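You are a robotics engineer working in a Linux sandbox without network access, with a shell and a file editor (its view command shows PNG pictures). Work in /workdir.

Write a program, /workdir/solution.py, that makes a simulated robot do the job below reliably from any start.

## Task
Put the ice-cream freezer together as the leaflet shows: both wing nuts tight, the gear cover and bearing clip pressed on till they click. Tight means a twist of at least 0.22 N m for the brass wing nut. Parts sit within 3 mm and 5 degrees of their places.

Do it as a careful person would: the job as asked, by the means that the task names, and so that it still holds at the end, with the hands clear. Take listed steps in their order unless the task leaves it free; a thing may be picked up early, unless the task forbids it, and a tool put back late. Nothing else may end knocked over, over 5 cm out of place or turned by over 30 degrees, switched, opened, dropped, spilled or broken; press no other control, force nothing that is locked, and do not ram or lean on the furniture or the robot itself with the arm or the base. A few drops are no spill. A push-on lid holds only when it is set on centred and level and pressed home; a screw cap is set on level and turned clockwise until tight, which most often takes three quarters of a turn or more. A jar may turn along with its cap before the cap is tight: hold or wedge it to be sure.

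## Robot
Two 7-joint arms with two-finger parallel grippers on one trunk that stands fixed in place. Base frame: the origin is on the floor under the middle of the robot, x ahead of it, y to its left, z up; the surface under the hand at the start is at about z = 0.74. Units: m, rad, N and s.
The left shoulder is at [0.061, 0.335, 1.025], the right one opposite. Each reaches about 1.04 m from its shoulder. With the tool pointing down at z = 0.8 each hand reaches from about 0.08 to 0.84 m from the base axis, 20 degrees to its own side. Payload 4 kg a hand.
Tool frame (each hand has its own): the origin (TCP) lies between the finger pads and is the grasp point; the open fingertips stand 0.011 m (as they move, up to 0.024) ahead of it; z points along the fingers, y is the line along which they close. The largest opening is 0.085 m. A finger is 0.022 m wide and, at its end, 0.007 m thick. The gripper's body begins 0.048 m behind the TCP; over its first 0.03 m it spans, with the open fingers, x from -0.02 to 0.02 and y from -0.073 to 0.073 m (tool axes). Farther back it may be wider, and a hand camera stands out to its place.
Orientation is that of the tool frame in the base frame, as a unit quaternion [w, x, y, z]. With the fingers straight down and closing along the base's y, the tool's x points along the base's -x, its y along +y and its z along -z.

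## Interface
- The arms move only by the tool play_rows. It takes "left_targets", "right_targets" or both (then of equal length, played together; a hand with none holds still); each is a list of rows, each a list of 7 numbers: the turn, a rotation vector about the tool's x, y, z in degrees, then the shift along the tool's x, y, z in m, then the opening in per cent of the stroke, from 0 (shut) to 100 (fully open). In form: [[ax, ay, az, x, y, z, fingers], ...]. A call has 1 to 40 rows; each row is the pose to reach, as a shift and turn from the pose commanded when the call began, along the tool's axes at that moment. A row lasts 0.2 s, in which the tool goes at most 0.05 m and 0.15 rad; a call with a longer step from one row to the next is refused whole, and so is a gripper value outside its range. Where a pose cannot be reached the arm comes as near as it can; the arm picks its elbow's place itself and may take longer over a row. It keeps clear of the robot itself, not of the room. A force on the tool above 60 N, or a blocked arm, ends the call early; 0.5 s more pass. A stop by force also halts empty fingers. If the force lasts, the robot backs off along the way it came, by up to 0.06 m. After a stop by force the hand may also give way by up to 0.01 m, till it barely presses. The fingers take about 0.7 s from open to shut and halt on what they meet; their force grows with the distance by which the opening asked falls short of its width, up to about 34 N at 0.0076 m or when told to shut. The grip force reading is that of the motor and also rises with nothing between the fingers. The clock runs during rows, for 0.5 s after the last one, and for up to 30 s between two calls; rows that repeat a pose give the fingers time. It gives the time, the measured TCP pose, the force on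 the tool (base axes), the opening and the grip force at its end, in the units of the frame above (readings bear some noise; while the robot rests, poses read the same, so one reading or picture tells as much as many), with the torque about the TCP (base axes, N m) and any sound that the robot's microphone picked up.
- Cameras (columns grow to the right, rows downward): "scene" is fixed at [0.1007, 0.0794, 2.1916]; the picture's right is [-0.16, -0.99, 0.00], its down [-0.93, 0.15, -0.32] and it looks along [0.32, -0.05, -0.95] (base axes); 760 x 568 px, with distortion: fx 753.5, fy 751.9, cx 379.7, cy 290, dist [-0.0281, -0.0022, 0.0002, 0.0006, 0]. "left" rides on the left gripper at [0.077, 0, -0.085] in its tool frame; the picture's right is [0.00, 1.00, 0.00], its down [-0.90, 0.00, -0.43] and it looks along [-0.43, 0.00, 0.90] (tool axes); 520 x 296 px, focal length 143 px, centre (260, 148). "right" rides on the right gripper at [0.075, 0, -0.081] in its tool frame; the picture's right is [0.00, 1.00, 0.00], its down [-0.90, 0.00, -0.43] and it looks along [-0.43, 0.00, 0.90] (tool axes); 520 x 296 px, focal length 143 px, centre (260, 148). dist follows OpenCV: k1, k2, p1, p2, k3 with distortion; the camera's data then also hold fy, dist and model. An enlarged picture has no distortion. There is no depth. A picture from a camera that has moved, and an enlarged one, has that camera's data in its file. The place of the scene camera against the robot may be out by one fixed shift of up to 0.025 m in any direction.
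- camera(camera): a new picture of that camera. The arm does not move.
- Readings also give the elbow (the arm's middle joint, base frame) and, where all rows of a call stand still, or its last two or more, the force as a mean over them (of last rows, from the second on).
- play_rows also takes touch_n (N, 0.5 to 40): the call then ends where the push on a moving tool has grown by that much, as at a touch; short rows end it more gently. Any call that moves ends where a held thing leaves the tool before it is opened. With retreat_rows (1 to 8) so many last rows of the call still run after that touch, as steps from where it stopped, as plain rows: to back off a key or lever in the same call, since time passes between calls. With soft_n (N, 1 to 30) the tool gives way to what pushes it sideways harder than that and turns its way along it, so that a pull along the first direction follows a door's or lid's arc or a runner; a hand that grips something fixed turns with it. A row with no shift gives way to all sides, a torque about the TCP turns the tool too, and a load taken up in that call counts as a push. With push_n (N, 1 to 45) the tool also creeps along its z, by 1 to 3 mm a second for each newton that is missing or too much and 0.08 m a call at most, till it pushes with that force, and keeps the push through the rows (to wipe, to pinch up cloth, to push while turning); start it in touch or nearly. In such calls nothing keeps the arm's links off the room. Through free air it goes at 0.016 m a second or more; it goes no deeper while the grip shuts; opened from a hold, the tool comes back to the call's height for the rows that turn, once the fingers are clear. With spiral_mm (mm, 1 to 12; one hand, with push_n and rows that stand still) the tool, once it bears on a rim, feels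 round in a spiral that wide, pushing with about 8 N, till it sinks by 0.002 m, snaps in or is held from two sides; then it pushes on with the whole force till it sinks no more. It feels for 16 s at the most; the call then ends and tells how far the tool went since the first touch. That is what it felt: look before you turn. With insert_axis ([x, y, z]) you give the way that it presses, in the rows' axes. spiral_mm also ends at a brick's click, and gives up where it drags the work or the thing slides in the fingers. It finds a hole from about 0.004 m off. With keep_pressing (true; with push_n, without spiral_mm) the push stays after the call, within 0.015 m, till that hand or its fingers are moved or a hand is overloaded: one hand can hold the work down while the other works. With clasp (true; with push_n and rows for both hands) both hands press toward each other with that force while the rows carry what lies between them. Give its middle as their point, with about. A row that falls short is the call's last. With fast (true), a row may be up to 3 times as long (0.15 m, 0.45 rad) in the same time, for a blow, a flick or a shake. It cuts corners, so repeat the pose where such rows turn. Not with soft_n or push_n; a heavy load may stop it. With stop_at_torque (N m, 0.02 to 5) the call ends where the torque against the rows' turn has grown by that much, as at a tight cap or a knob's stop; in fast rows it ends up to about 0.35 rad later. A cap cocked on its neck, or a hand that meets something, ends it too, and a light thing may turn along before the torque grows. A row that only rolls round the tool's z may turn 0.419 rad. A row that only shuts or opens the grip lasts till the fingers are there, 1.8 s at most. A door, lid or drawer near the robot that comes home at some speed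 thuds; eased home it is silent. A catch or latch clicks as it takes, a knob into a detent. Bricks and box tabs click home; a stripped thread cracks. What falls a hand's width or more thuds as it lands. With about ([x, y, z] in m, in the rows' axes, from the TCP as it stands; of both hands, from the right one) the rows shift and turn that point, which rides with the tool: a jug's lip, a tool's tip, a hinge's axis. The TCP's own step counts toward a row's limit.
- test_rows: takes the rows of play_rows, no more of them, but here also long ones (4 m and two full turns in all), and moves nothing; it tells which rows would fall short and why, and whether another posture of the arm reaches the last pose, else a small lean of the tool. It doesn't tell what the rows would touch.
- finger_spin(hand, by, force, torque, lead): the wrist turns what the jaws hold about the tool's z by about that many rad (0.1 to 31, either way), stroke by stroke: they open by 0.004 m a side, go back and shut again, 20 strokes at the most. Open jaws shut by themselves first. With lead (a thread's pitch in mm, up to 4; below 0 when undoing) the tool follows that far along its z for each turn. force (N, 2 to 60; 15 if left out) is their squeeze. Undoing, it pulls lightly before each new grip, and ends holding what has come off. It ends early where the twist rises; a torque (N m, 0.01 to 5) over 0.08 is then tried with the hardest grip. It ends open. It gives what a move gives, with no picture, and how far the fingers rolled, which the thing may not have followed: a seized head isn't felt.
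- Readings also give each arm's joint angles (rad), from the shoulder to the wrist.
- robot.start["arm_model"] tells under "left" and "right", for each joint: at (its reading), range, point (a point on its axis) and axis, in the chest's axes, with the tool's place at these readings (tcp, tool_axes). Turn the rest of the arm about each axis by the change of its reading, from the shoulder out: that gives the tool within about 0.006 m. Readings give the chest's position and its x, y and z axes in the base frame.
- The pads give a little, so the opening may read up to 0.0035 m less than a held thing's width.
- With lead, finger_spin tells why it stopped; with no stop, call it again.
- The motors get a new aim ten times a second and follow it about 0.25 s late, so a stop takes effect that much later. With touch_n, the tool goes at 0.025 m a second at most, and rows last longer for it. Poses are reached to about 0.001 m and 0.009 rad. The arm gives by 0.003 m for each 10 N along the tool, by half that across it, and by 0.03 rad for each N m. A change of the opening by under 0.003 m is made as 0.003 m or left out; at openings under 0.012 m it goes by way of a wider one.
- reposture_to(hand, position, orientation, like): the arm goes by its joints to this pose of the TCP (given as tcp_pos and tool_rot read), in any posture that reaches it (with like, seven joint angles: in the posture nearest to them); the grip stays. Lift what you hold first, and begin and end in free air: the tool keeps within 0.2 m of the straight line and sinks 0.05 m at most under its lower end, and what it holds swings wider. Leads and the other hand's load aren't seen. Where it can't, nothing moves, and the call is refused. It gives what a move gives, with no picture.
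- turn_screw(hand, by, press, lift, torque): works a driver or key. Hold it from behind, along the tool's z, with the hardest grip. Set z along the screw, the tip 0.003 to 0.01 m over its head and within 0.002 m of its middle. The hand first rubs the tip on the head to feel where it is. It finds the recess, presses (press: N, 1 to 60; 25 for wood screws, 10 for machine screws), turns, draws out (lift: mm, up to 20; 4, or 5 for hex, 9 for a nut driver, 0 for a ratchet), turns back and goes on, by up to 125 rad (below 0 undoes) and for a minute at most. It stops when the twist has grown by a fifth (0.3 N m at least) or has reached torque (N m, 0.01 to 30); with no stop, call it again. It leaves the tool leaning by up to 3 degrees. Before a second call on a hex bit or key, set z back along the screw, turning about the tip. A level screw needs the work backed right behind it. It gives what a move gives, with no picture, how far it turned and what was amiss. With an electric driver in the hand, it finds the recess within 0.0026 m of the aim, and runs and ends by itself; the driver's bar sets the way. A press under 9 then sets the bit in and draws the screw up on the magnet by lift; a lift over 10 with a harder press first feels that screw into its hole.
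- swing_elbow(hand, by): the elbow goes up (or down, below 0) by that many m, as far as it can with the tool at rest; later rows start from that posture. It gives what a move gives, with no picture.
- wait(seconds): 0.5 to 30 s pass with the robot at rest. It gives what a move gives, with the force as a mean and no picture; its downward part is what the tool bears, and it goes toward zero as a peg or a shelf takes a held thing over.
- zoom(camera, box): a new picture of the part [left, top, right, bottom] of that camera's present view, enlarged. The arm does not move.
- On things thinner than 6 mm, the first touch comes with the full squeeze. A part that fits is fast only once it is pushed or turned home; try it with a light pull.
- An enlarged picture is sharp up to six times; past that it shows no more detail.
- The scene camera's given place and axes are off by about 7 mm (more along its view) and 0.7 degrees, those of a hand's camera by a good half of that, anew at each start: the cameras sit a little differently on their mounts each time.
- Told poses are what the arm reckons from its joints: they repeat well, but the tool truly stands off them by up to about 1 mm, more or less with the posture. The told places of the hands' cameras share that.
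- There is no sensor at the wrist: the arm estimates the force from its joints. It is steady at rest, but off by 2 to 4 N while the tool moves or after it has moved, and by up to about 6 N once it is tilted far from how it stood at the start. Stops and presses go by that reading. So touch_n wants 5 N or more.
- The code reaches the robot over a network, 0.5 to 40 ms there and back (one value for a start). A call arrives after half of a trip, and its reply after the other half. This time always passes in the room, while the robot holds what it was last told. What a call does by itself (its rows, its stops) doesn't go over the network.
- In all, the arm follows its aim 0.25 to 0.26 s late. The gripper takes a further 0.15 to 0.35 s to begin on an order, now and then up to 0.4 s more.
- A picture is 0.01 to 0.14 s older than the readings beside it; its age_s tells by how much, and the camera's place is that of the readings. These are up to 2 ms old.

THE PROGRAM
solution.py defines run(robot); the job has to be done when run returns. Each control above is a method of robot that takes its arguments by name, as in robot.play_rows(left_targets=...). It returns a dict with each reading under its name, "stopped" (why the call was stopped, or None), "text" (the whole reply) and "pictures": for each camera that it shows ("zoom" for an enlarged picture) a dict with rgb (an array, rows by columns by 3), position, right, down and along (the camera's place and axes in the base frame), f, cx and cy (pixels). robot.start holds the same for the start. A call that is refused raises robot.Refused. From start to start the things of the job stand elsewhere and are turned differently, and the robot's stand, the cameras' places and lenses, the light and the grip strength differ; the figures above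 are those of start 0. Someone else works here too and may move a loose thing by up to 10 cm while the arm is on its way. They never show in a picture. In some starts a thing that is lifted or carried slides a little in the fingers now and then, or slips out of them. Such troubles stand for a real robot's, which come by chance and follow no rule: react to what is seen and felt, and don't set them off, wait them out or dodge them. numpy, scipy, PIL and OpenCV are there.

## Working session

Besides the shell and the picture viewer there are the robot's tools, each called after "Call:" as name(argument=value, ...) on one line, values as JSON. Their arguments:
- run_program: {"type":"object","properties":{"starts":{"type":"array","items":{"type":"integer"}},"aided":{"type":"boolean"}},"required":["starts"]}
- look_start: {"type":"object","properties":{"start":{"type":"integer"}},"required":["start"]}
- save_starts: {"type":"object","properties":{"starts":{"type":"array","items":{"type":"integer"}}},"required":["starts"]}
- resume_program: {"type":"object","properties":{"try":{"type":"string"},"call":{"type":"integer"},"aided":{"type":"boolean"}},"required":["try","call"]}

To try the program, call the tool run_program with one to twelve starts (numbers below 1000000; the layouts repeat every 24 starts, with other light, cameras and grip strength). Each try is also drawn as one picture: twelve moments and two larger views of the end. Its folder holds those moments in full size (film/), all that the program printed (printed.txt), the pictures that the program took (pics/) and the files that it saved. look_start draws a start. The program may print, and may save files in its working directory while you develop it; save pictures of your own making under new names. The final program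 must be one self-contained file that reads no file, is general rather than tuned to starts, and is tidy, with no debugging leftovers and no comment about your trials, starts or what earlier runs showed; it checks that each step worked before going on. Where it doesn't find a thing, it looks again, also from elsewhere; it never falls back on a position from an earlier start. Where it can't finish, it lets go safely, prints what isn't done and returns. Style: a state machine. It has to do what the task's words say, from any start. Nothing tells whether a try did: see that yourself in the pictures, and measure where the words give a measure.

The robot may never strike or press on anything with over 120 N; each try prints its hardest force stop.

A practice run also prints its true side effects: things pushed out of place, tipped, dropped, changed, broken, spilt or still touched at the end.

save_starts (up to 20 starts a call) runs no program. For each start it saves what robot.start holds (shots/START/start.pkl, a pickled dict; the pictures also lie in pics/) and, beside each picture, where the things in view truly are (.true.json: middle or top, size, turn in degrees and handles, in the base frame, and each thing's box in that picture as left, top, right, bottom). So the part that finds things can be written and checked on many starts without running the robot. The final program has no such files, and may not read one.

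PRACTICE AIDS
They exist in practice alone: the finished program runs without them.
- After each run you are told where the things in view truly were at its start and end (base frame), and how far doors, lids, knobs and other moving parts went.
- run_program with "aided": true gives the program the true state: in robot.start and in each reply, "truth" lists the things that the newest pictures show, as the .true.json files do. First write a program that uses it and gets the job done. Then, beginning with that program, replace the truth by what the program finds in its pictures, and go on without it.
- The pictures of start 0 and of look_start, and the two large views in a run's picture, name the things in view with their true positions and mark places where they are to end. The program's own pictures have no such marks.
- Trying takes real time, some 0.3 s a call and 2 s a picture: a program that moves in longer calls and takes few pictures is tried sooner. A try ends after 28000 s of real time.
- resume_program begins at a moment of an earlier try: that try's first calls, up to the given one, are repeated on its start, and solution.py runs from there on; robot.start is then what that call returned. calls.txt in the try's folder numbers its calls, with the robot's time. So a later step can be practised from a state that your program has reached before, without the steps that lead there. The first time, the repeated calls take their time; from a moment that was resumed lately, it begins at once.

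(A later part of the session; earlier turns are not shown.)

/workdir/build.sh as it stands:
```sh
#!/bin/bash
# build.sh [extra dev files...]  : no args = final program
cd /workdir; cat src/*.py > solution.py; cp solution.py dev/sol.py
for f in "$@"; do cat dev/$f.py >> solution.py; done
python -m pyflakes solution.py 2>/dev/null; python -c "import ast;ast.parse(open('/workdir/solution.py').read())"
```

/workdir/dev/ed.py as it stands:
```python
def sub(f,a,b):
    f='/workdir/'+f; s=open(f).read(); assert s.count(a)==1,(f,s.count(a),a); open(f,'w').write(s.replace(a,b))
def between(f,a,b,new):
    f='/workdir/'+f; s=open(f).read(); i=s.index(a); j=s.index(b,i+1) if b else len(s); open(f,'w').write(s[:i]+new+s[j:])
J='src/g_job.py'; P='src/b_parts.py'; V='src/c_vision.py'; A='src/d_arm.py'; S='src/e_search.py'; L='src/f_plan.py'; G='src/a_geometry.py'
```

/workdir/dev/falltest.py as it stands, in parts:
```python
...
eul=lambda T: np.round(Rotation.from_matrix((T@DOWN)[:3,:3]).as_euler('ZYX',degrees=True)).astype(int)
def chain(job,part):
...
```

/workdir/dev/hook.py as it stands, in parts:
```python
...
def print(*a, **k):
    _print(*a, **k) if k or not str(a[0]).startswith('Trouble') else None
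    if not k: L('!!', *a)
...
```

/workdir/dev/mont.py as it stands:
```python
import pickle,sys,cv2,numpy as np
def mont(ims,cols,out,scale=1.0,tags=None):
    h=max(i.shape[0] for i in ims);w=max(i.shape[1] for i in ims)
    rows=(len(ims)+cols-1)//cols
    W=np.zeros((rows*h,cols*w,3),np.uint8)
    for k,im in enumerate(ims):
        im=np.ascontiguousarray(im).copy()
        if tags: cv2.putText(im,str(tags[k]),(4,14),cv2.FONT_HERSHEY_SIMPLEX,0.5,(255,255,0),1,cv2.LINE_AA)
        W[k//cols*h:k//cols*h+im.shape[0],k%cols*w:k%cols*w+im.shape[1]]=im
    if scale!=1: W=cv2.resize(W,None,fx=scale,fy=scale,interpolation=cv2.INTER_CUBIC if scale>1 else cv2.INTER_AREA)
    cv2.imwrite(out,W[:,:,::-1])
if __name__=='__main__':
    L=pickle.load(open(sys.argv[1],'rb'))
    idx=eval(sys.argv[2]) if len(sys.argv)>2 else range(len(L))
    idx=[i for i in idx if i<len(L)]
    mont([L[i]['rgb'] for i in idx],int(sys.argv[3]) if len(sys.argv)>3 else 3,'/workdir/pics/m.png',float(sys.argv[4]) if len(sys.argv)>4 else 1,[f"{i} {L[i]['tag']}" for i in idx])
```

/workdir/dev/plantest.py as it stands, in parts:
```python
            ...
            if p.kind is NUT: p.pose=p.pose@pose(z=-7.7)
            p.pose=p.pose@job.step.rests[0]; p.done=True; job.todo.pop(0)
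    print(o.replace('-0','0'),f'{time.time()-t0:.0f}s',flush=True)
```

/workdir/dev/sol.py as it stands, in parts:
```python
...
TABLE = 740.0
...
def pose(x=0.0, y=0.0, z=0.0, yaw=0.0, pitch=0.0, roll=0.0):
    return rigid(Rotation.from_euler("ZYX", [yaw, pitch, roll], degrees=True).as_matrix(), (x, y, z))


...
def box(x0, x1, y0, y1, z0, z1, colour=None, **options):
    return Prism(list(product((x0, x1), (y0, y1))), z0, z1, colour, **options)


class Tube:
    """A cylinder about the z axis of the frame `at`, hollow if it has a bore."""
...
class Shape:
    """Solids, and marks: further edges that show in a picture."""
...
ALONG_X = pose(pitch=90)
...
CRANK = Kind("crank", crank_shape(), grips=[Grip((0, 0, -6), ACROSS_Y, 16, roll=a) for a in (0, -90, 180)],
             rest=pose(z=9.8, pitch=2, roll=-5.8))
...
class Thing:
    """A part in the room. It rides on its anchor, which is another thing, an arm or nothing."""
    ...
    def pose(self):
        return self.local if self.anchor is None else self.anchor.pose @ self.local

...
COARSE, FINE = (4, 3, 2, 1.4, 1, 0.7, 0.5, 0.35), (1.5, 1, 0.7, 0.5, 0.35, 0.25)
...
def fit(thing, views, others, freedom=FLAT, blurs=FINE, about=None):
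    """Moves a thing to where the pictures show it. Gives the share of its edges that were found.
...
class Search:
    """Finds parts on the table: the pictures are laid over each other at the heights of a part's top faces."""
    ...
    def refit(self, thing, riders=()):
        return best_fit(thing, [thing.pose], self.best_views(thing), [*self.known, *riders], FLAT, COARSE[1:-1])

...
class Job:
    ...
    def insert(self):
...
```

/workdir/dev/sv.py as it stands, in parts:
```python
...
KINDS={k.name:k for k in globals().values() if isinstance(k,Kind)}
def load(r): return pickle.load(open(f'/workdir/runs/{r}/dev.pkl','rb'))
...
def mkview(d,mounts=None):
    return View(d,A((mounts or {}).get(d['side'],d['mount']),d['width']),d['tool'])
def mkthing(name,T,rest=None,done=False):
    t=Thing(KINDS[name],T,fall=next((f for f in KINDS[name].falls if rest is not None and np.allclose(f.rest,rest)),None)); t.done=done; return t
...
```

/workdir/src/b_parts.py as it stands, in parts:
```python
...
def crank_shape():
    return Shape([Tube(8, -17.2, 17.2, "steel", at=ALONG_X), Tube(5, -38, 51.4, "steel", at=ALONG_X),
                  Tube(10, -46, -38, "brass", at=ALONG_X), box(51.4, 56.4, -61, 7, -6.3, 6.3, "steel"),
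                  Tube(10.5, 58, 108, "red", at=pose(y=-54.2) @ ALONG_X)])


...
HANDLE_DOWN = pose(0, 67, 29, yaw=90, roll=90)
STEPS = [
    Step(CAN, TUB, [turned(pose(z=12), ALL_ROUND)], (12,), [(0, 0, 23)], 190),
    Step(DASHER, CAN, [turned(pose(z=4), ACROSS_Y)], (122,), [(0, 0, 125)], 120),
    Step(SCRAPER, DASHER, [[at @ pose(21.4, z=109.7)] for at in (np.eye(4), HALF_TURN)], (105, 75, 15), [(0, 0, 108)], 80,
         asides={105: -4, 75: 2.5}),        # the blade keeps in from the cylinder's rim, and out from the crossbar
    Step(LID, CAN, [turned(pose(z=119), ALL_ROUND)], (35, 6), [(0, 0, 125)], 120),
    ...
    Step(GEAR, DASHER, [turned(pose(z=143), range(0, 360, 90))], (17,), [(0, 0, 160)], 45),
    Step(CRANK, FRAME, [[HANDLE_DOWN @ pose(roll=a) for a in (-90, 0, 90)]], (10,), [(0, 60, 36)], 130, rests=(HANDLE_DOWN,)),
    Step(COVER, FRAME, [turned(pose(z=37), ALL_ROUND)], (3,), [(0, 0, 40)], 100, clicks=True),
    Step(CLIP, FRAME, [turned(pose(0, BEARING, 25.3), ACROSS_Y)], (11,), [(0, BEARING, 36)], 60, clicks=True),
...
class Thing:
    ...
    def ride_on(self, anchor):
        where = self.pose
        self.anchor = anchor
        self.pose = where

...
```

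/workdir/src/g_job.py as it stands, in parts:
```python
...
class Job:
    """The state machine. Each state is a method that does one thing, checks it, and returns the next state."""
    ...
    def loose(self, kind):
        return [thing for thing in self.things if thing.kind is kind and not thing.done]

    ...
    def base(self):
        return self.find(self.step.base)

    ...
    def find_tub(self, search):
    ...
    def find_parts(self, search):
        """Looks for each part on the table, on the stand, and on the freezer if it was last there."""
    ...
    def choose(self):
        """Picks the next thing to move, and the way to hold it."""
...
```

View /workdir/pics/m.png

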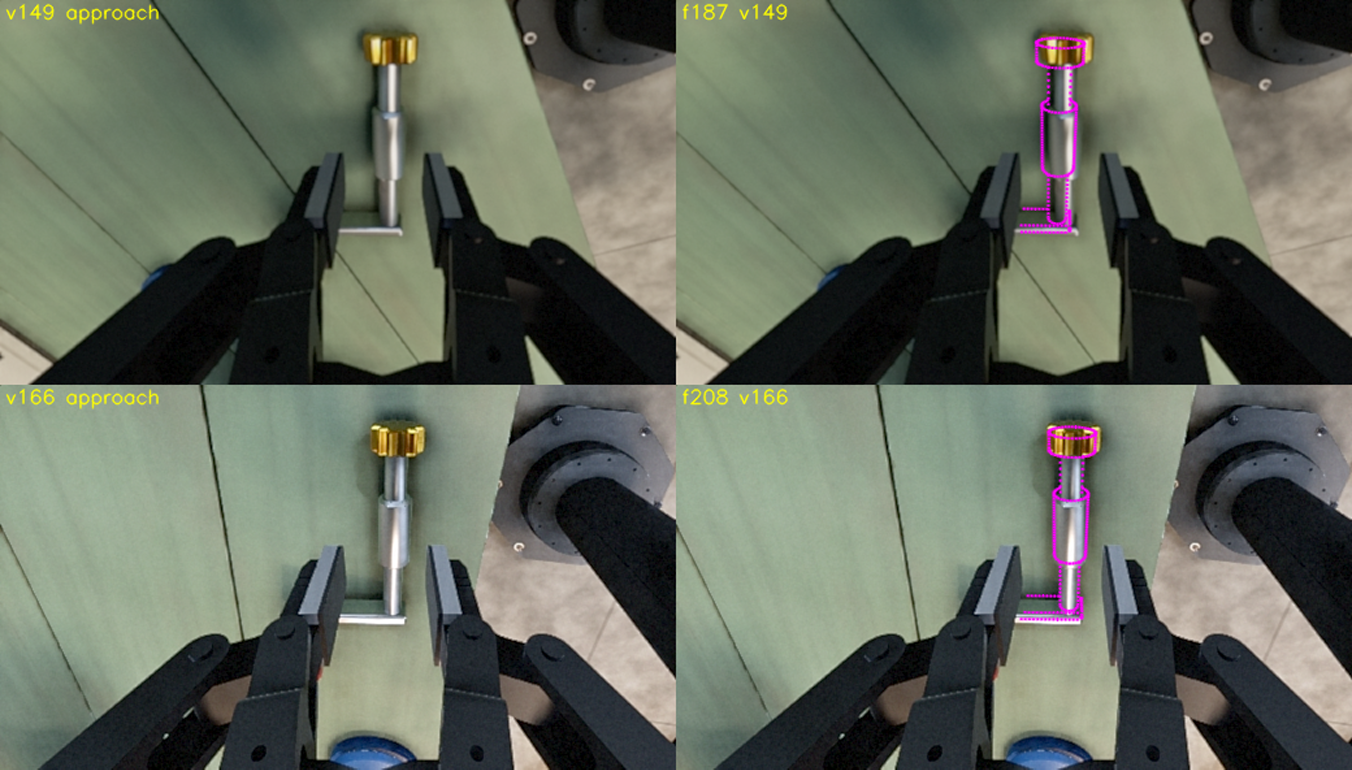

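```bash
cd /workdir; cat > dev/crankfit.py <<'E'
import sys,glob,re; sys.path.insert(0,'/workdir/dev')
from sv import *
import sol
def shape(p):
    return Shape([Tube(p['sr'], p['s0'], p['s1'], "steel", at=ALONG_X), Tube(p['r'], p['p1'], p['a0'], "steel", at=ALONG_X),
                  Tube(p['pr'], p['p0'], p['p1'], "brass", at=ALONG_X), box(p['a0'], p['a1'], p['y0'], p['y1'], -p['aw'], p['aw'], "steel"),
                  Tube(p['hr'], p['h0'], p['h1'], "red", at=pose(y=p['hy']) @ ALONG_X)])
P=dict(sr=8,s0=-17.2,s1=17.2,r=5,pr=10,p0=-46,p1=-38,a0=51.4,a1=56.4,y0=-61,y1=7,aw=6.3,hr=10.5,h0=58,h1=108,hy=-54.2)
cases=[]
for d in sorted(glob.glob('/workdir/runs/02[37]_*')):
    D=load(d.split('/')[-1]); Fs=[F for F in D['fits'] if F['kind']=='crank' and F['share']>.45]
    for st in ('approach','insert','check'):
        for F in [F for F in Fs if F['state']==st][-1:]:
            cases.append((st,F['after'],[mkview(D['views'][k],F['mounts']) for k in F['views']],[mkthing(*o) for o in F['others']]))
print(len(cases))
def score(p,refit=False,by=False):
    S=shape(p); out=[]
    for i,(st,T,v,o) in enumerate(cases):
        t=Thing(CRANK,T); t.shape=S
        s=fit(t,v,o,(1,1,1,1,1,1),FINE[1:] if refit else FINE[-1:],T); out.append(s)
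        if refit: cases[i]=(st,t.pose,v,o)
    if by: return {k:np.round(np.percentile([s for s,c in zip(out,cases) if c[0]==k],[0,50]),3) for k in ('approach','insert','check')}
    return np.mean(out)
print(score(P,True,True),flush=True)
for step in (0.8,0.4):
    best=score(P)
    for k in P:
        for sgn in (1,-1):
            got=False
            while (s:=score({**P,k:P[k]+sgn*step}))>best+2e-4: best=s; P[k]=round(P[k]+sgn*step,1); got=True
            if got: break
    print(P,score(P,True,True),flush=True)
E
time timeout 560 python3 dev/crankfit.py
```

```text
66
{'approach': array([0.524, 0.619]), 'insert': array([0.523, 0.647]), 'check': array([0.57 , 0.657])}
{'sr': 8, 's0': -17.2, 's1': 17.2, 'r': 5, 'pr': 10.8, 'p0': -46, 'p1': -38, 'a0': 51.4, 'a1': 56.4, 'y0': -61, 'y1': 7, 'aw': 6.3, 'hr': 10.5, 'h0': 59.6, 'h1': 108.8, 'hy': -54.2} {'approach': array([0.51 , 0.633]), 'insert': array([0.502, 0.662]), 'check': array([0.593, 0.667])}
{'sr': 8, 's0': -16.8, 's1': 17.2, 'r': 5, 'pr': 10.8, 'p0': -46, 'p1': -38, 'a0': 51.4, 'a1': 56.4, 'y0': -61, 'y1': 7, 'aw': 6.3, 'hr': 10.5, 'h0': 59.6, 'h1': 108.8, 'hy': -54.2} {'approach': array([0.508, 0.633]), 'insert': array([0.501, 0.655]), 'check': array([0.592, 0.665])}
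real	0m50.568s
user	0m48.948s
sys	0m1.412s
```

```bash
cd /workdir; python3 - <<'E'
import sys; sys.path.insert(0,'dev')
from ed import *
sub(P,'Tube(10, -46, -38, "brass", at=ALONG_X)','Tube(10.8, -46, -38, "brass", at=ALONG_X)')
sub(P,'Tube(10.5, 58, 108, "red"','Tube(10.5, 59.6, 108.8, "red"')
sub(P,'''(10,), [(0, 60, 36)], 130, rests=(HANDLE_DOWN,)),''','''(10,), [(0, 60, 36)], 130,
         rests=(HANDLE_DOWN,)),''')
sub('dev/plantest.py',"p.pose=p.pose@job.step.rests[0];","p.pose=job.base.pose@job.step.rests[0] if job.step.rests else p.pose;")
E
./build.sh; cat dev/snaptest.py; cat > dev/cranktest.py <<'E'
import sys,time; sys.path.insert(0,'/workdir/dev')
from falltest import *
D=load('027_start124'); S=[s for s in D['snaps'] if s['call']<=728][-1]
def mk():
    job=Job(R)
    for n,T,rest,done,a in S['things']:
        t=Thing(KINDS[n],T); t.done=done; job.things.append(t)
    for t,x in zip(job.things,S['things']):
        if x[4] is not None: t.ride_on(job.things[x[4]])
    job.ground=[p[:2] for t in job.things for p in t.points if p[2]<TABLE+2]
    job.todo=[(STEPS[a],STEPS[a].places[b]) for a,b in S['todo']]
    return job
V=[mkview(v,S['mounts']) for v in D['views'] if v['state']=='survey' and v['call']>740]
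for k in range(0,3):
    job=mk(); job.surveys=3; s=Search(V[14*k:14*k+14],[]); job.find_tub(s); job.find_parts(s)
    c=job.loose(CRANK); print(k,[(np.round(t.middle),t.fall and CRANK.falls.index(t.fall),round(s.refit(t),2)) for t in c],flush=True)
print(chain(job,c[0]))
for f in (None,CRANK.falls[0]):
  for yaw in (0,90,180,270):
    job=mk(); c=job.loose(CRANK)[0]; c.fall=f; c.pose=pose(520,-250,TABLE,yaw=yaw)@c.rest; job.choose(); P=job.plan
    print(bool(f),yaw,job.part.kind.name,P.arm.side,P.grip.roll,job.place is None,eul(job.part.pose@P.hold),eul(P.place@P.hold),round(P.cost,1))
E
python3 dev/cranktest.py; python3 dev/plantest.py "range(0,24,3)"
```

```text
"""snaptest.py RUN CALL... : runs choose offline on a saved state"""
import sys,os,pickle,time; os.chdir('/tmp'); sys.path.insert(0,'/workdir/dev')
from surv import *
class R: Refused=Exception
def job_at(run,call):
    D=load(run); S=[s for s in D['snaps'] if s['call']<=call][-1]
    R.start=pickle.load(open('/workdir/shots/0/start.pkl','rb')); job=Job(R)
    for n,T,rest,done,a in S['things']: job.things.append(mkthing(n,T,rest,done))
    for t,(n,T,rest,done,a) in zip(job.things,S['things']):
        if a is not None: t.ride_on(job.things[a])
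    job.todo=[(STEPS[a],STEPS[a].places[b]) for a,b in S['todo']]
    job.ground=[p[:2] for n,T,rest,done,a in D['snaps'][0]['things'] for p in mkthing(n,T).points if p[2]<TABLE+2]
    return job
def show(job):
    t0=time.time()
    try: job.choose()
    except Trouble as e: print('TROUBLE',e,f'{time.time()-t0:.0f}s'); return False
    p=job.part; e=lambda T: np.round(np.r_[T[:3,3],Rotation.from_matrix(T[:3,:3]).as_euler('ZYX',degrees=True)])
    print(p.kind.name,'aside'*(job.place is None),job.plan.arm.side,e(p.pose),'->',e(job.plan.place),'tool',e(p.pose@job.plan.hold@DOWN),'->',e(job.plan.place@job.plan.hold@DOWN),f'{time.time()-t0:.0f}s')
    return True
if __name__=='__main__':
  for run,call in zip(sys.argv[1::2],sys.argv[2::2]):
    job=job_at(run,int(call))
    for _ in range(3):
        if not show(job) or job.place is not None: break
        job.part.pose=job.plan.place
0 [(array([ 506., -205.,  775.]), 1, np.float64(0.45))]
1 [(array([ 505., -204.,  775.]), 1, np.float64(0.51))]
2 [(array([ 506., -204.,  775.]), 1, np.float64(0.53))]

       crank l [-88 -10   0]->[  3 -10 -18] tilt 72 to [670. 270.] 0s OK
False 0 crank left 0 False [ 1 -8 -6] [ -3 -10   0] 1.1
False 90 crank right 0 False [ 92 -13  -6] [ -3 -15   0] 1.9
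False 180 crank right 0 False [ 2 13  6] [177  15   0] 5.7
False 270 crank left 0 False [-88 -18  -6] [ -3 -20   0] 2.0
True 0 crank left 180 False [ -3 -23   6] [ -3 -25   0] 2.8
True 90 crank right 180 False [ 88 -13   6] [ -3 -15   0] 1.8
True 180 crank left 180 False [180   2   6] [-3  0  0] 3.5
True 270 crank left 180 False [-91  -8   6] [ -3 -10   0] 1.0
0: >tubL0[-15.   0.  75.] cylL0 dasL-10 scrL-5 scrL-15 lidL-5 spaL-10 spaL-10 fraR10 nutR0 nutR-20 geaL-5 craL0 covR-25 cliR0 4s
3: cylL0 dasL0 scrL0 scrL0 lidL0 spaR0 spaL0 fraR-15 nutR0 nutR-35 geaL0 craL-5 covL-15 cliR-30 1s
6: cylL0 dasL0 scrL0 scrL-20 lidL0 spaL0 spaR0 >covL-15[490.03461425 -90.        ] fraR-10 nutL0 nutR-25 geaR-10 craR-20 covL0 cliR-25 1s
9: cylL-20 dasR-10 scrL-15 scrL-25 lidL-10 spaL0 spaL-25 fraR0 nutR0 nutR-15 geaR0 craR-5 covL-30 cliR-10 2s
12: >tubL0[ 0.  0. 45.] cylL0 dasL-5 scrL0 scrL-10 lidL0 spaR0 spaL0 fraR15 nutR0 nutR-30 geaR-15 craL-5 covR-15 cliR-25 2s
15: >tubL0[-60.   0.  75.] cylL0 dasL-5 scrL-10 scrL-15 lidL0 spaR0 spaL-5 >covR0[459.97552403  90.02447597] fraR15 nutR0 nutL-15 geaR-15 craL0 covR-30 cliR0 5s
18: cylL-10 dasL0 scrL-5 scrL-20 lidL0 spaL0 spaL0 >cliR-35[ 4.60000000e+02 -1.08779196e-15] >fraR-30[585.29344729 369.4568507 ] fraL0 nutR0 nutR-25 geaL-5 craL-5 covR-15 cliL-10 1s
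21: cylL0 dasL0 scrL0 scrL0 lidL0 spaL0 spaL-10 fraR-5 nutR0 nutR-15 geaL0 craR-20 covR-25 cliR-25 1s
```

```bash
cd /workdir; ls; cat build.sh; wc -l src/*.py
```

```text
build.sh
dev
pics
runs
shots
solution.py
src
start0
#!/bin/bash
# build.sh [extra dev files...]  : no args = final program
cd /workdir; cat src/*.py > solution.py; cp solution.py dev/sol.py
for f in "$@"; do cat dev/$f.py >> solution.py; done
python -m pyflakes solution.py 2>/dev/null; python -c "import ast;ast.parse(open('/workdir/solution.py').read())"
  232 src/a_geometry.py
  301 src/b_parts.py
  154 src/c_vision.py
  234 src/d_arm.py
  124 src/e_search.py
  216 src/f_plan.py
  702 src/g_job.py
 1963 total
```

```bash
cd /workdir; cat src/g_job.py | sed -n 1,360p
```

```text
# ----------------------------------------------------------------------------------------------------------- the job

TOUCH = 7.0                             # N: the push that counts as a touch
HEAVY = 8.0                             # N: more than any part weighs
SEEN = 0.42                             # the share of its edges that a thing must show in a close picture
IN_HAND = (1, 0.3, 2, 0.5, 3, 0.5)      # how a part can slide between the fingers, in the tool frame
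SURE = 0.5                              # the same before a part is put on it, and once it is in place
TIGHT = 0.33                            # N m: what a nut must be measured to bear
MOST_TROUBLES, MOST_GRASPS = 8, 16      # in one step
LOOKOUTS = ((510, 450), (770, 450), (770, 270), (770, 90), (630, 30), (510, 90), (510, 270))
OFFERS = ((470, 90), (520, 65), (400, 90), (560, 45))   # where one hand offers a part to the other: x and heading
PARTS = (STAND, FRAME, LID, CAN, DASHER, CRANK, COVER, SCRAPER, GEAR, SPACER, CLIP, NUT)    # in the order of the search


class Job:
    """The state machine. Each state is a method that does one thing, checks it, and returns the next state."""

    def __init__(self, robot):
        self.robot = robot
        self.arms = [Arm(robot, "left"), Arm(robot, "right")]
        self.things, self.tried = [], []
        self.todo = [(step, places) for step in STEPS for places in step.places]
        self.ground = []            # places where things have stood, and which are therefore on the table
        self.finger_views = {}
        self.calibrated = False
        self.arm, self.part, self.plan = self.arms[0], None, None
        self.place = None           # where the part goes, in its base's frame; None if it is only moved aside
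        self.origin = None          # where it can be put back, and on what
        self.troubles = self.surveys = self.attempts = 0

    def run(self):
        state = self.wake
        while state:
            try:
                state = state()
            except (Trouble, ValueError, self.robot.Refused) as trouble:
                print(f"Trouble: {trouble}")
                self.troubles += 1
                state = self.recover if self.troubles <= MOST_TROUBLES else self.give_up

    # what the states share

    def find(self, kind):
        for thing in self.things:
            if thing.kind is kind:
                return thing
        raise Trouble(f"the {kind.name} was not found")

    def loose(self, kind):
        return [thing for thing in self.things if thing.kind is kind and not thing.done]

    def other(self, arm):
        return self.arms[1 - self.arms.index(arm)]

    @property
    def step(self):
        return self.todo[0][0]

    @property
    def base(self):
        return self.find(self.step.base)

    def safe_height(self, arm, tool):
        """The height at which the tool, turned like this, and its load pass over everything."""
        top = max([TABLE + 175] + [thing.points[:, 2].max() for thing in self.things if thing is not arm.load])
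        hang = 25.0 if arm.load is None else -(apply(arm.load.local, arm.load.shape.points) @ tool[2, :3]).min()
        return top + 20 + max(hang, 25.0)

    def travel(self, arm, goal, opening=None):
        """Goes to the goal with the other arm out of the way, unless that one is offering a part."""
        if self.other(arm).load is None:
            self.park(self.other(arm))
        self.arm = arm
        self.go(arm, goal, opening)

    def go(self, arm, goal, opening=None):
        """Goes up, across and down."""
        if norm((arm.pose - goal)[:3, 3]) < 2 and norm(turn_of(inv(arm.pose) @ goal)) < 1 and opening is None:
            return
        height = max(self.safe_height(arm, arm.pose), self.safe_height(arm, goal))
        corners = [shifted(end, z=height - end[2, 3]) for end in (arm.pose, goal) if end[2, 3] < height - 1]
        arm.move(*corners, goal, opening=opening)

    def park(self, arm):
        if norm(arm.pose - arm.parking) > 10:
            self.go(arm, arm.parking)

    def ease(self, arm):
        """Lifts the hand clear and parks it with the arm in an easy posture."""
        rise = self.safe_height(arm, arm.pose) + 50 - arm.pose[2, 3]
        if rise > 0:
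            arm.play(arm.line(arm.pose, shifted(arm.pose, z=rise), 20))
        arm.unwind(arm.parking)

    def look_down_on(self, point, size, turned_like, higher=0.0):
        """Looks at the point and its surroundings from above, past the hand and its load."""
        arm = self.arm
        around = [apply(pose(*point, yaw=a), (radius, 0, 0)) for a in range(0, 360, 45) for radius in (size / 3, size / 7)]
        self.travel(arm, arm.viewpoint(np.array([point, *around]), turned_like, self.safe_height(arm, turned_like) + higher))
        return arm.look(point, size)

    def see_tub(self, turned_like):
        """Finds the tub anew, since work on it may push it about."""
        tub = self.find(TUB)
        known, views = tub.pose, [self.look_down_on(apply(tub.pose, (0, 0, 125)), 270, turned_like, 15)]
        for offsets, enough in (((0,), 0.6), ((0, -12, 12), 0.5)):
            guesses = [shifted(known, x, y) for x, y in product(offsets, offsets)]
            if best_fit(tub, guesses, views, self.things, ROUND) > enough:
                return self.see_turn(views, 21)
        tub.pose = known
        raise Trouble("the tub is not where it was")

    def see_turn(self, views, most):
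        """Finds how the tub is turned, up to so far from what is known. Leaves it as it is if the studs do not show."""
        tub, built = self.find(TUB), [thing.kind for thing in self.things if thing.done]
        known, tub.shape = tub.pose, BRIDGE if FRAME in built else POSTS if built.count(SPACER) == 2 else EARS
        share = best_fit(tub, turned(known, range(-most, most + 1, 7)), views, self.things, (1, 1, 0, 0, 0, 4), COARSE[1:])
        tub.shape, tub.pose = TUB.shape, pose(*known[:3, 3], yaw=yaw_of(tub.pose if share > 0.52 else known))

    def height(self, goal):
        return self.arm.pose[2, 3] - goal[2, 3]

    def lower(self, goal, height, step):
        """Lowers the tool to that height above the goal, unless it meets something. Gives the height left."""
        for _ in range(4):
            before = self.height(goal)
            self.arm.glide(backed(goal, self.arm.grip, height), step, touch_n=TOUCH)
            if self.height(goal) < height + 1.2 or before - self.height(goal) < 1:
                break
        return self.height(goal)

    def sink(self, seat, entries):
        """Lowers the held part to its seat, easing it in wherever it catches. Tells whether it got there."""
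        arm, held = self.arm, self.part.local
        arm.heard, carrying, near_enough = "", arm.force[2], min([8, *np.divide(entries, 2)])
        for entry in (*entries, 0):
            goal = seat @ held @ pose(self.step.asides.get(entry, 0)) @ inv(held)
            for height, step in ((entry + 9, 5), (entry + 4, 2.5), (entry - 4, 1.5)):
                if self.height(goal) > height + 1 and self.lower(goal, height, step) > height + 1.5:
                    break
            past = max(entry - 2.6, 2)
            if self.height(seat) > max(entry + 3, near_enough) and not self.attempts:
                return False
            if self.height(seat) > past:
                arm.bear_down(12, self.height(seat) - past)
            if entry and (self.height(seat) > past or self.height(seat) > 3 and arm.force[2] > carrying + 6):
                arm.feel_round()
            if self.height(seat) > max(past + 1, near_enough):
                return False
        return True

    def follow_slide(self):
        """Looks at the held part, and takes account of it if it has clearly slid or swung between the fingers."""
        arm, part = self.arm, self.part
        held, pads = part.pose, arm.pose @ pose(z=advance(arm.grip.width) + 3)
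        views = [arm.look(part.middle, 2.2 * part.shape.size)]
        freedom, swings = IN_HAND, (0, -7, 7, -15, 15) + (-30, 30, -45, 45) * part.toppled
        if part.kind is CLIP:
            freedom, swings = IN_HAND[:4] + (0, 0), (0,)
        unmoved = fit(part, views, self.things, np.multiply(freedom, 0.05), FINE[2:], pads) - SEEN
        shown = edges_shown(part, views, self.things) + 1
        guesses = [shifted(pads @ pose(pitch=swing) @ inv(pads) @ held, z=-drop)
                   for drop, swing in product((0, 3, 6, 10, 15), swings)]
        moved = best_fit(part, guesses, views, self.things, freedom, FINE[1:], pads) - SEEN
        moved *= min(edges_shown(part, views, self.things) / shown, 1)      # hiding faint edges is no better fit
        if moved <= max(unmoved + (0.03 if self.attempts else 0.09), 0):
            part.pose = held

    def let_go(self, anchor):
        arm, part = self.arm, self.part
        part.ride_on(anchor)
        arm.release()
        arm.move(shifted(arm.pose, z=max(30.0, part.points[:, 2].max() + 40 - arm.pose[2, 3])), step=20)

    # finding things

    def wake(self):
        """Moves the hands aside and finds, from its own fingers, how each camera sits."""
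        for arm in self.arms:
            with suppress(self.robot.Refused):
                arm.unwind(arm.parking)
            self.park(arm)
        for arm in self.arms:
            arm.set_fingers(45)
            view, results = arm.look(apply(arm.pose, (0, 0, -3)), 60), []
            for offset in product((-6, 0, 6), repeat=3):
                arm.mount = rigid(arm.told_mount, CAMERA + offset)
                results.append((fit_mount(arm, [view], (2.5, 1.5, 1, 0.6, 0.4, 0.25)), arm.mount))
            share, arm.mount = max(results, key=lambda result: result[0])
            if share < 0.5:
                raise Trouble(f"the {arm.side} camera does not show the fingers")
            self.finger_views[arm] = [view]
        return self.survey

    def survey(self):
        """Looks over the whole table for every part that is not yet in place, and again from other spots if one lacks."""
        views = []
        for _ in range(2):
            dx, dy = ((0, 0), (50, -60), (-40, 60))[self.surveys % 3]
            self.surveys += 1
            for arm, (x, y) in product(self.arms, LOOKOUTS):
                spot = np.array([x + dx, arm.sign * (y + dy), TABLE])
                self.travel(arm, arm.over(spot, pose(pitch=-20 if x > 600 else 0) @ DOWN, 1100), STROKE)
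                views.append(arm.look(spot, 340))
            search = Search(views, [])
            self.find_tub(search)
            self.find_parts(search)
            if len(self.things) > sum(kind.count for kind in PARTS):
                break
        self.ground += [point[:2] for thing in self.things for point in thing.points if point[2] < TABLE + 2]
        return self.choose if self.calibrated else self.calibrate

    def find_tub(self, search):
        built = [thing for thing in self.things if thing.done]
        if not built:
            tub = Thing(TUB, pose(z=TABLE))
            if not search.locate(tub):
                raise Trouble("the tub was not found")
            tub.pose = pose(*tub.pose[:3, 3], yaw=wrap(yaw_of(tub.pose) + 45, 180) - 45)
            tub.done, built = True, [tub]
            self.things.append(tub)
        else:
            tub, yaw = built[0], yaw_of(built[0].pose)
            if search.refit(tub, built[1:]) < 0.55 and not search.locate(tub, built[1:]):
                raise Trouble("the tub was not found again")
            tub.pose = pose(*tub.pose[:3, 3], yaw=yaw + wrap(yaw_of(tub.pose) - yaw, 180))
            self.see_turn(search.best_views(tub), 42)
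        for thing in built:
            search.add(thing)

    def find_parts(self, search):
        """Looks for each part on the table, on the stand, and on the freezer if it was last there."""
        for kind in PARTS:
            perched = [thing for thing in self.loose(kind) if isinstance(thing.anchor, Thing) and thing.anchor.done]
            if kind is SCRAPER:
                perched += [Thing(kind, stand.pose @ at, stand) for stand in search.known if stand.kind is STAND
                            for at in ON_STAND]
            for _ in range(kind.count - sum(thing.kind is kind for thing in search.known)):
                shares = {thing: search.refit(thing) for thing in perched if thing not in search.known}
                if max(shares.values(), default=0) < 0.6:
                    for fall in kind.lies:
                        if fall is None or self.surveys > 1:
                            thing = Thing(kind, pose(z=TABLE) @ (fall or kind).rest, fall=fall)
                            shares[thing] = search.locate(thing)
                if max(shares.values(), default=0) > FOUND:
                    search.add(max(shares, key=shares.get))
        self.things = search.known

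    def calibrate(self):
        """Refines the cameras' mounts by looking at the tub with the wrist turned three ways."""
        tub = self.find(TUB)
        for arm in self.arms[::-1]:
            views, first = [], arm.mount
            for turn in (-120, 0, 120):
                self.travel(arm, pose(*tub.pose[:2, 3], 1010, yaw=arm.bearing(tub.pose @ DOWN) + turn) @ DOWN)
                views.append(arm.look(apply(tub.pose, (0, 0, 120)), 250))
            best_fit(tub, turned(tub.pose, (0, -10, 10)), views, (), FLAT, COARSE[:4])
            if fit_mount(arm, self.finger_views[arm], COARSE, tub, views) < 0.55:
                arm.mount = first
                raise Trouble("the tub is not where it was")
        self.calibrated = True
        return self.choose

    # deciding

    def choose(self):
        """Picks the next thing to move, and the way to hold it."""
        if not self.todo:
            return self.finish
        if len(self.tried) >= MOST_GRASPS:
            return self.give_up
        offering = [Thing(Kind("hand", hand_shape(round(arm.width), None, True)), arm.pose) for arm in self.arms if arm.load]
        planner = Planner([arm for arm in self.arms if arm.load is None], self.things + offering,
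                          4 if self.troubles < 3 else 1.5, self.tried)
        for arm in planner.arms:
            if arm.cramped:
                self.ease(arm)
        if not self.choose_tub(planner):
            if self.choose_nut():
                return self.run_down
            if not self.choose_early(planner):
                self.choose_part(planner)
        if self.plan is None and not self.choose_room(planner):
            raise Trouble(f"there is no way to take the {self.part.kind.name}")
        self.tried.append(self.part.pose @ self.plan.hold)
        self.attempts = 0
        return self.approach

    def choose_part(self, planner):
        step, base = self.step, self.base
        parts, entries = self.loose(step.kind), [entry for entry in self.todo if entry[0] is step]
        if not parts:
            raise Trouble(f"the {step.kind.name} was not found")
        if all(part.toppled for part in parts):
            return self.choose_fallen(planner, parts[0])
        parts = [part for part in parts if part.anchor in self.arms] or [part for part in parts if not part.toppled]

        def direct(part, places):
            return planner.move(part, [base.pose @ place for place in places], step.entries[0])

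        plans = {(i, j): direct(part, entry[1]) for i, part in enumerate(parts) for j, entry in enumerate(entries)}
        costs = {pair: plan.cost if plan else 100 for pair, plan in plans.items()}
        i, j = min(plans, key=lambda pair: 1.01 * costs[pair] + costs.get((1 - pair[0], 1 - pair[1]), 0))
        self.todo.insert(0, self.todo.pop(j))
        self.part, self.plan = parts[i], plans[i, j]
        self.place = inv(base.pose) @ self.plan.place if self.plan else None
        if self.plan is None and step.kind is not SCRAPER:
            self.plan = planner.relocation(self.part, self.ground, lambda: direct(self.part, entries[j][1]))

    def choose_fallen(self, planner, part):
        """Picks a fallen part, to hand it over or stand it up; or to move it first, if it lies too awkwardly for that."""
        def righted():
            return planner.relocation(part, self.ground, turns=part.fall.righting)

        self.part, self.place = part, None
        if part.fall.righting:
            self.plan = righted() or planner.relocation(part, self.ground, righted, yaws=range(105, 256, 15))
        else:
            self.plan = planner.move(part, [part.pose], 20)

    def choose_nut(self):
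        """Picks a nut that already sits on a stud but is not yet tight."""
        for nut, (index, (step, places)) in product(self.things, enumerate(self.todo[:2])):
            if nut.kind is step.kind is NUT and norm((self.find(TUB).pose @ places[0] - nut.pose)[:3, 3]) < 14:
                self.part, self.place = nut, places[0]
                self.todo.insert(0, self.todo.pop(index))
                nut.ride_on(self.base)
                nut.local[:2, 3] = self.place[:2, 3]
                return True
        return False

    def choose_tub(self, planner):
        """Picks the tub, to slide it a little, if it stands too far away or too close to a part."""
        tub = self.find(TUB)
        if self.step.kind not in (CAN, FRAME, NUT) or planner.studs_in_reach(tub.pose, 4) and planner.leaves_room(tub):
            return False
        self.part, self.plan, self.place = tub, planner.shift(tub), None
        return self.plan is not None

    def choose_room(self, planner):
        """Makes room for the hands: moves aside what keeps them from the part, or pushes the part itself into the open."""
        part, tub, roomy = self.part, self.find(TUB), replace(planner, slack=planner.slack + 6)
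        neighbours = sorted((thing for thing in self.things if thing is not part and thing.kind.grips and not thing.anchor),
                            key=lambda thing: thing.shape.gap(apply(inv(thing.pose), part.points)).min())

        def free():
            return roomy.can_take(part, self.things)

        def moves():
            for thing in neighbours:
                if planner.can_take(part, [t for t in self.things if t is not thing and not (t.done and thing is tub)]):
                    yield thing, planner.shift(tub, free) if thing is tub else planner.relocation(thing, self.ground, free)
            if not part.anchor:
                yield part, planner.push(part, self.ground)
            for thing in neighbours[:2]:
                if thing is not tub and norm(thing.middle - part.middle) < thing.shape.size + part.shape.size + 20:
                    yield thing, planner.relocation(thing, self.ground)
```

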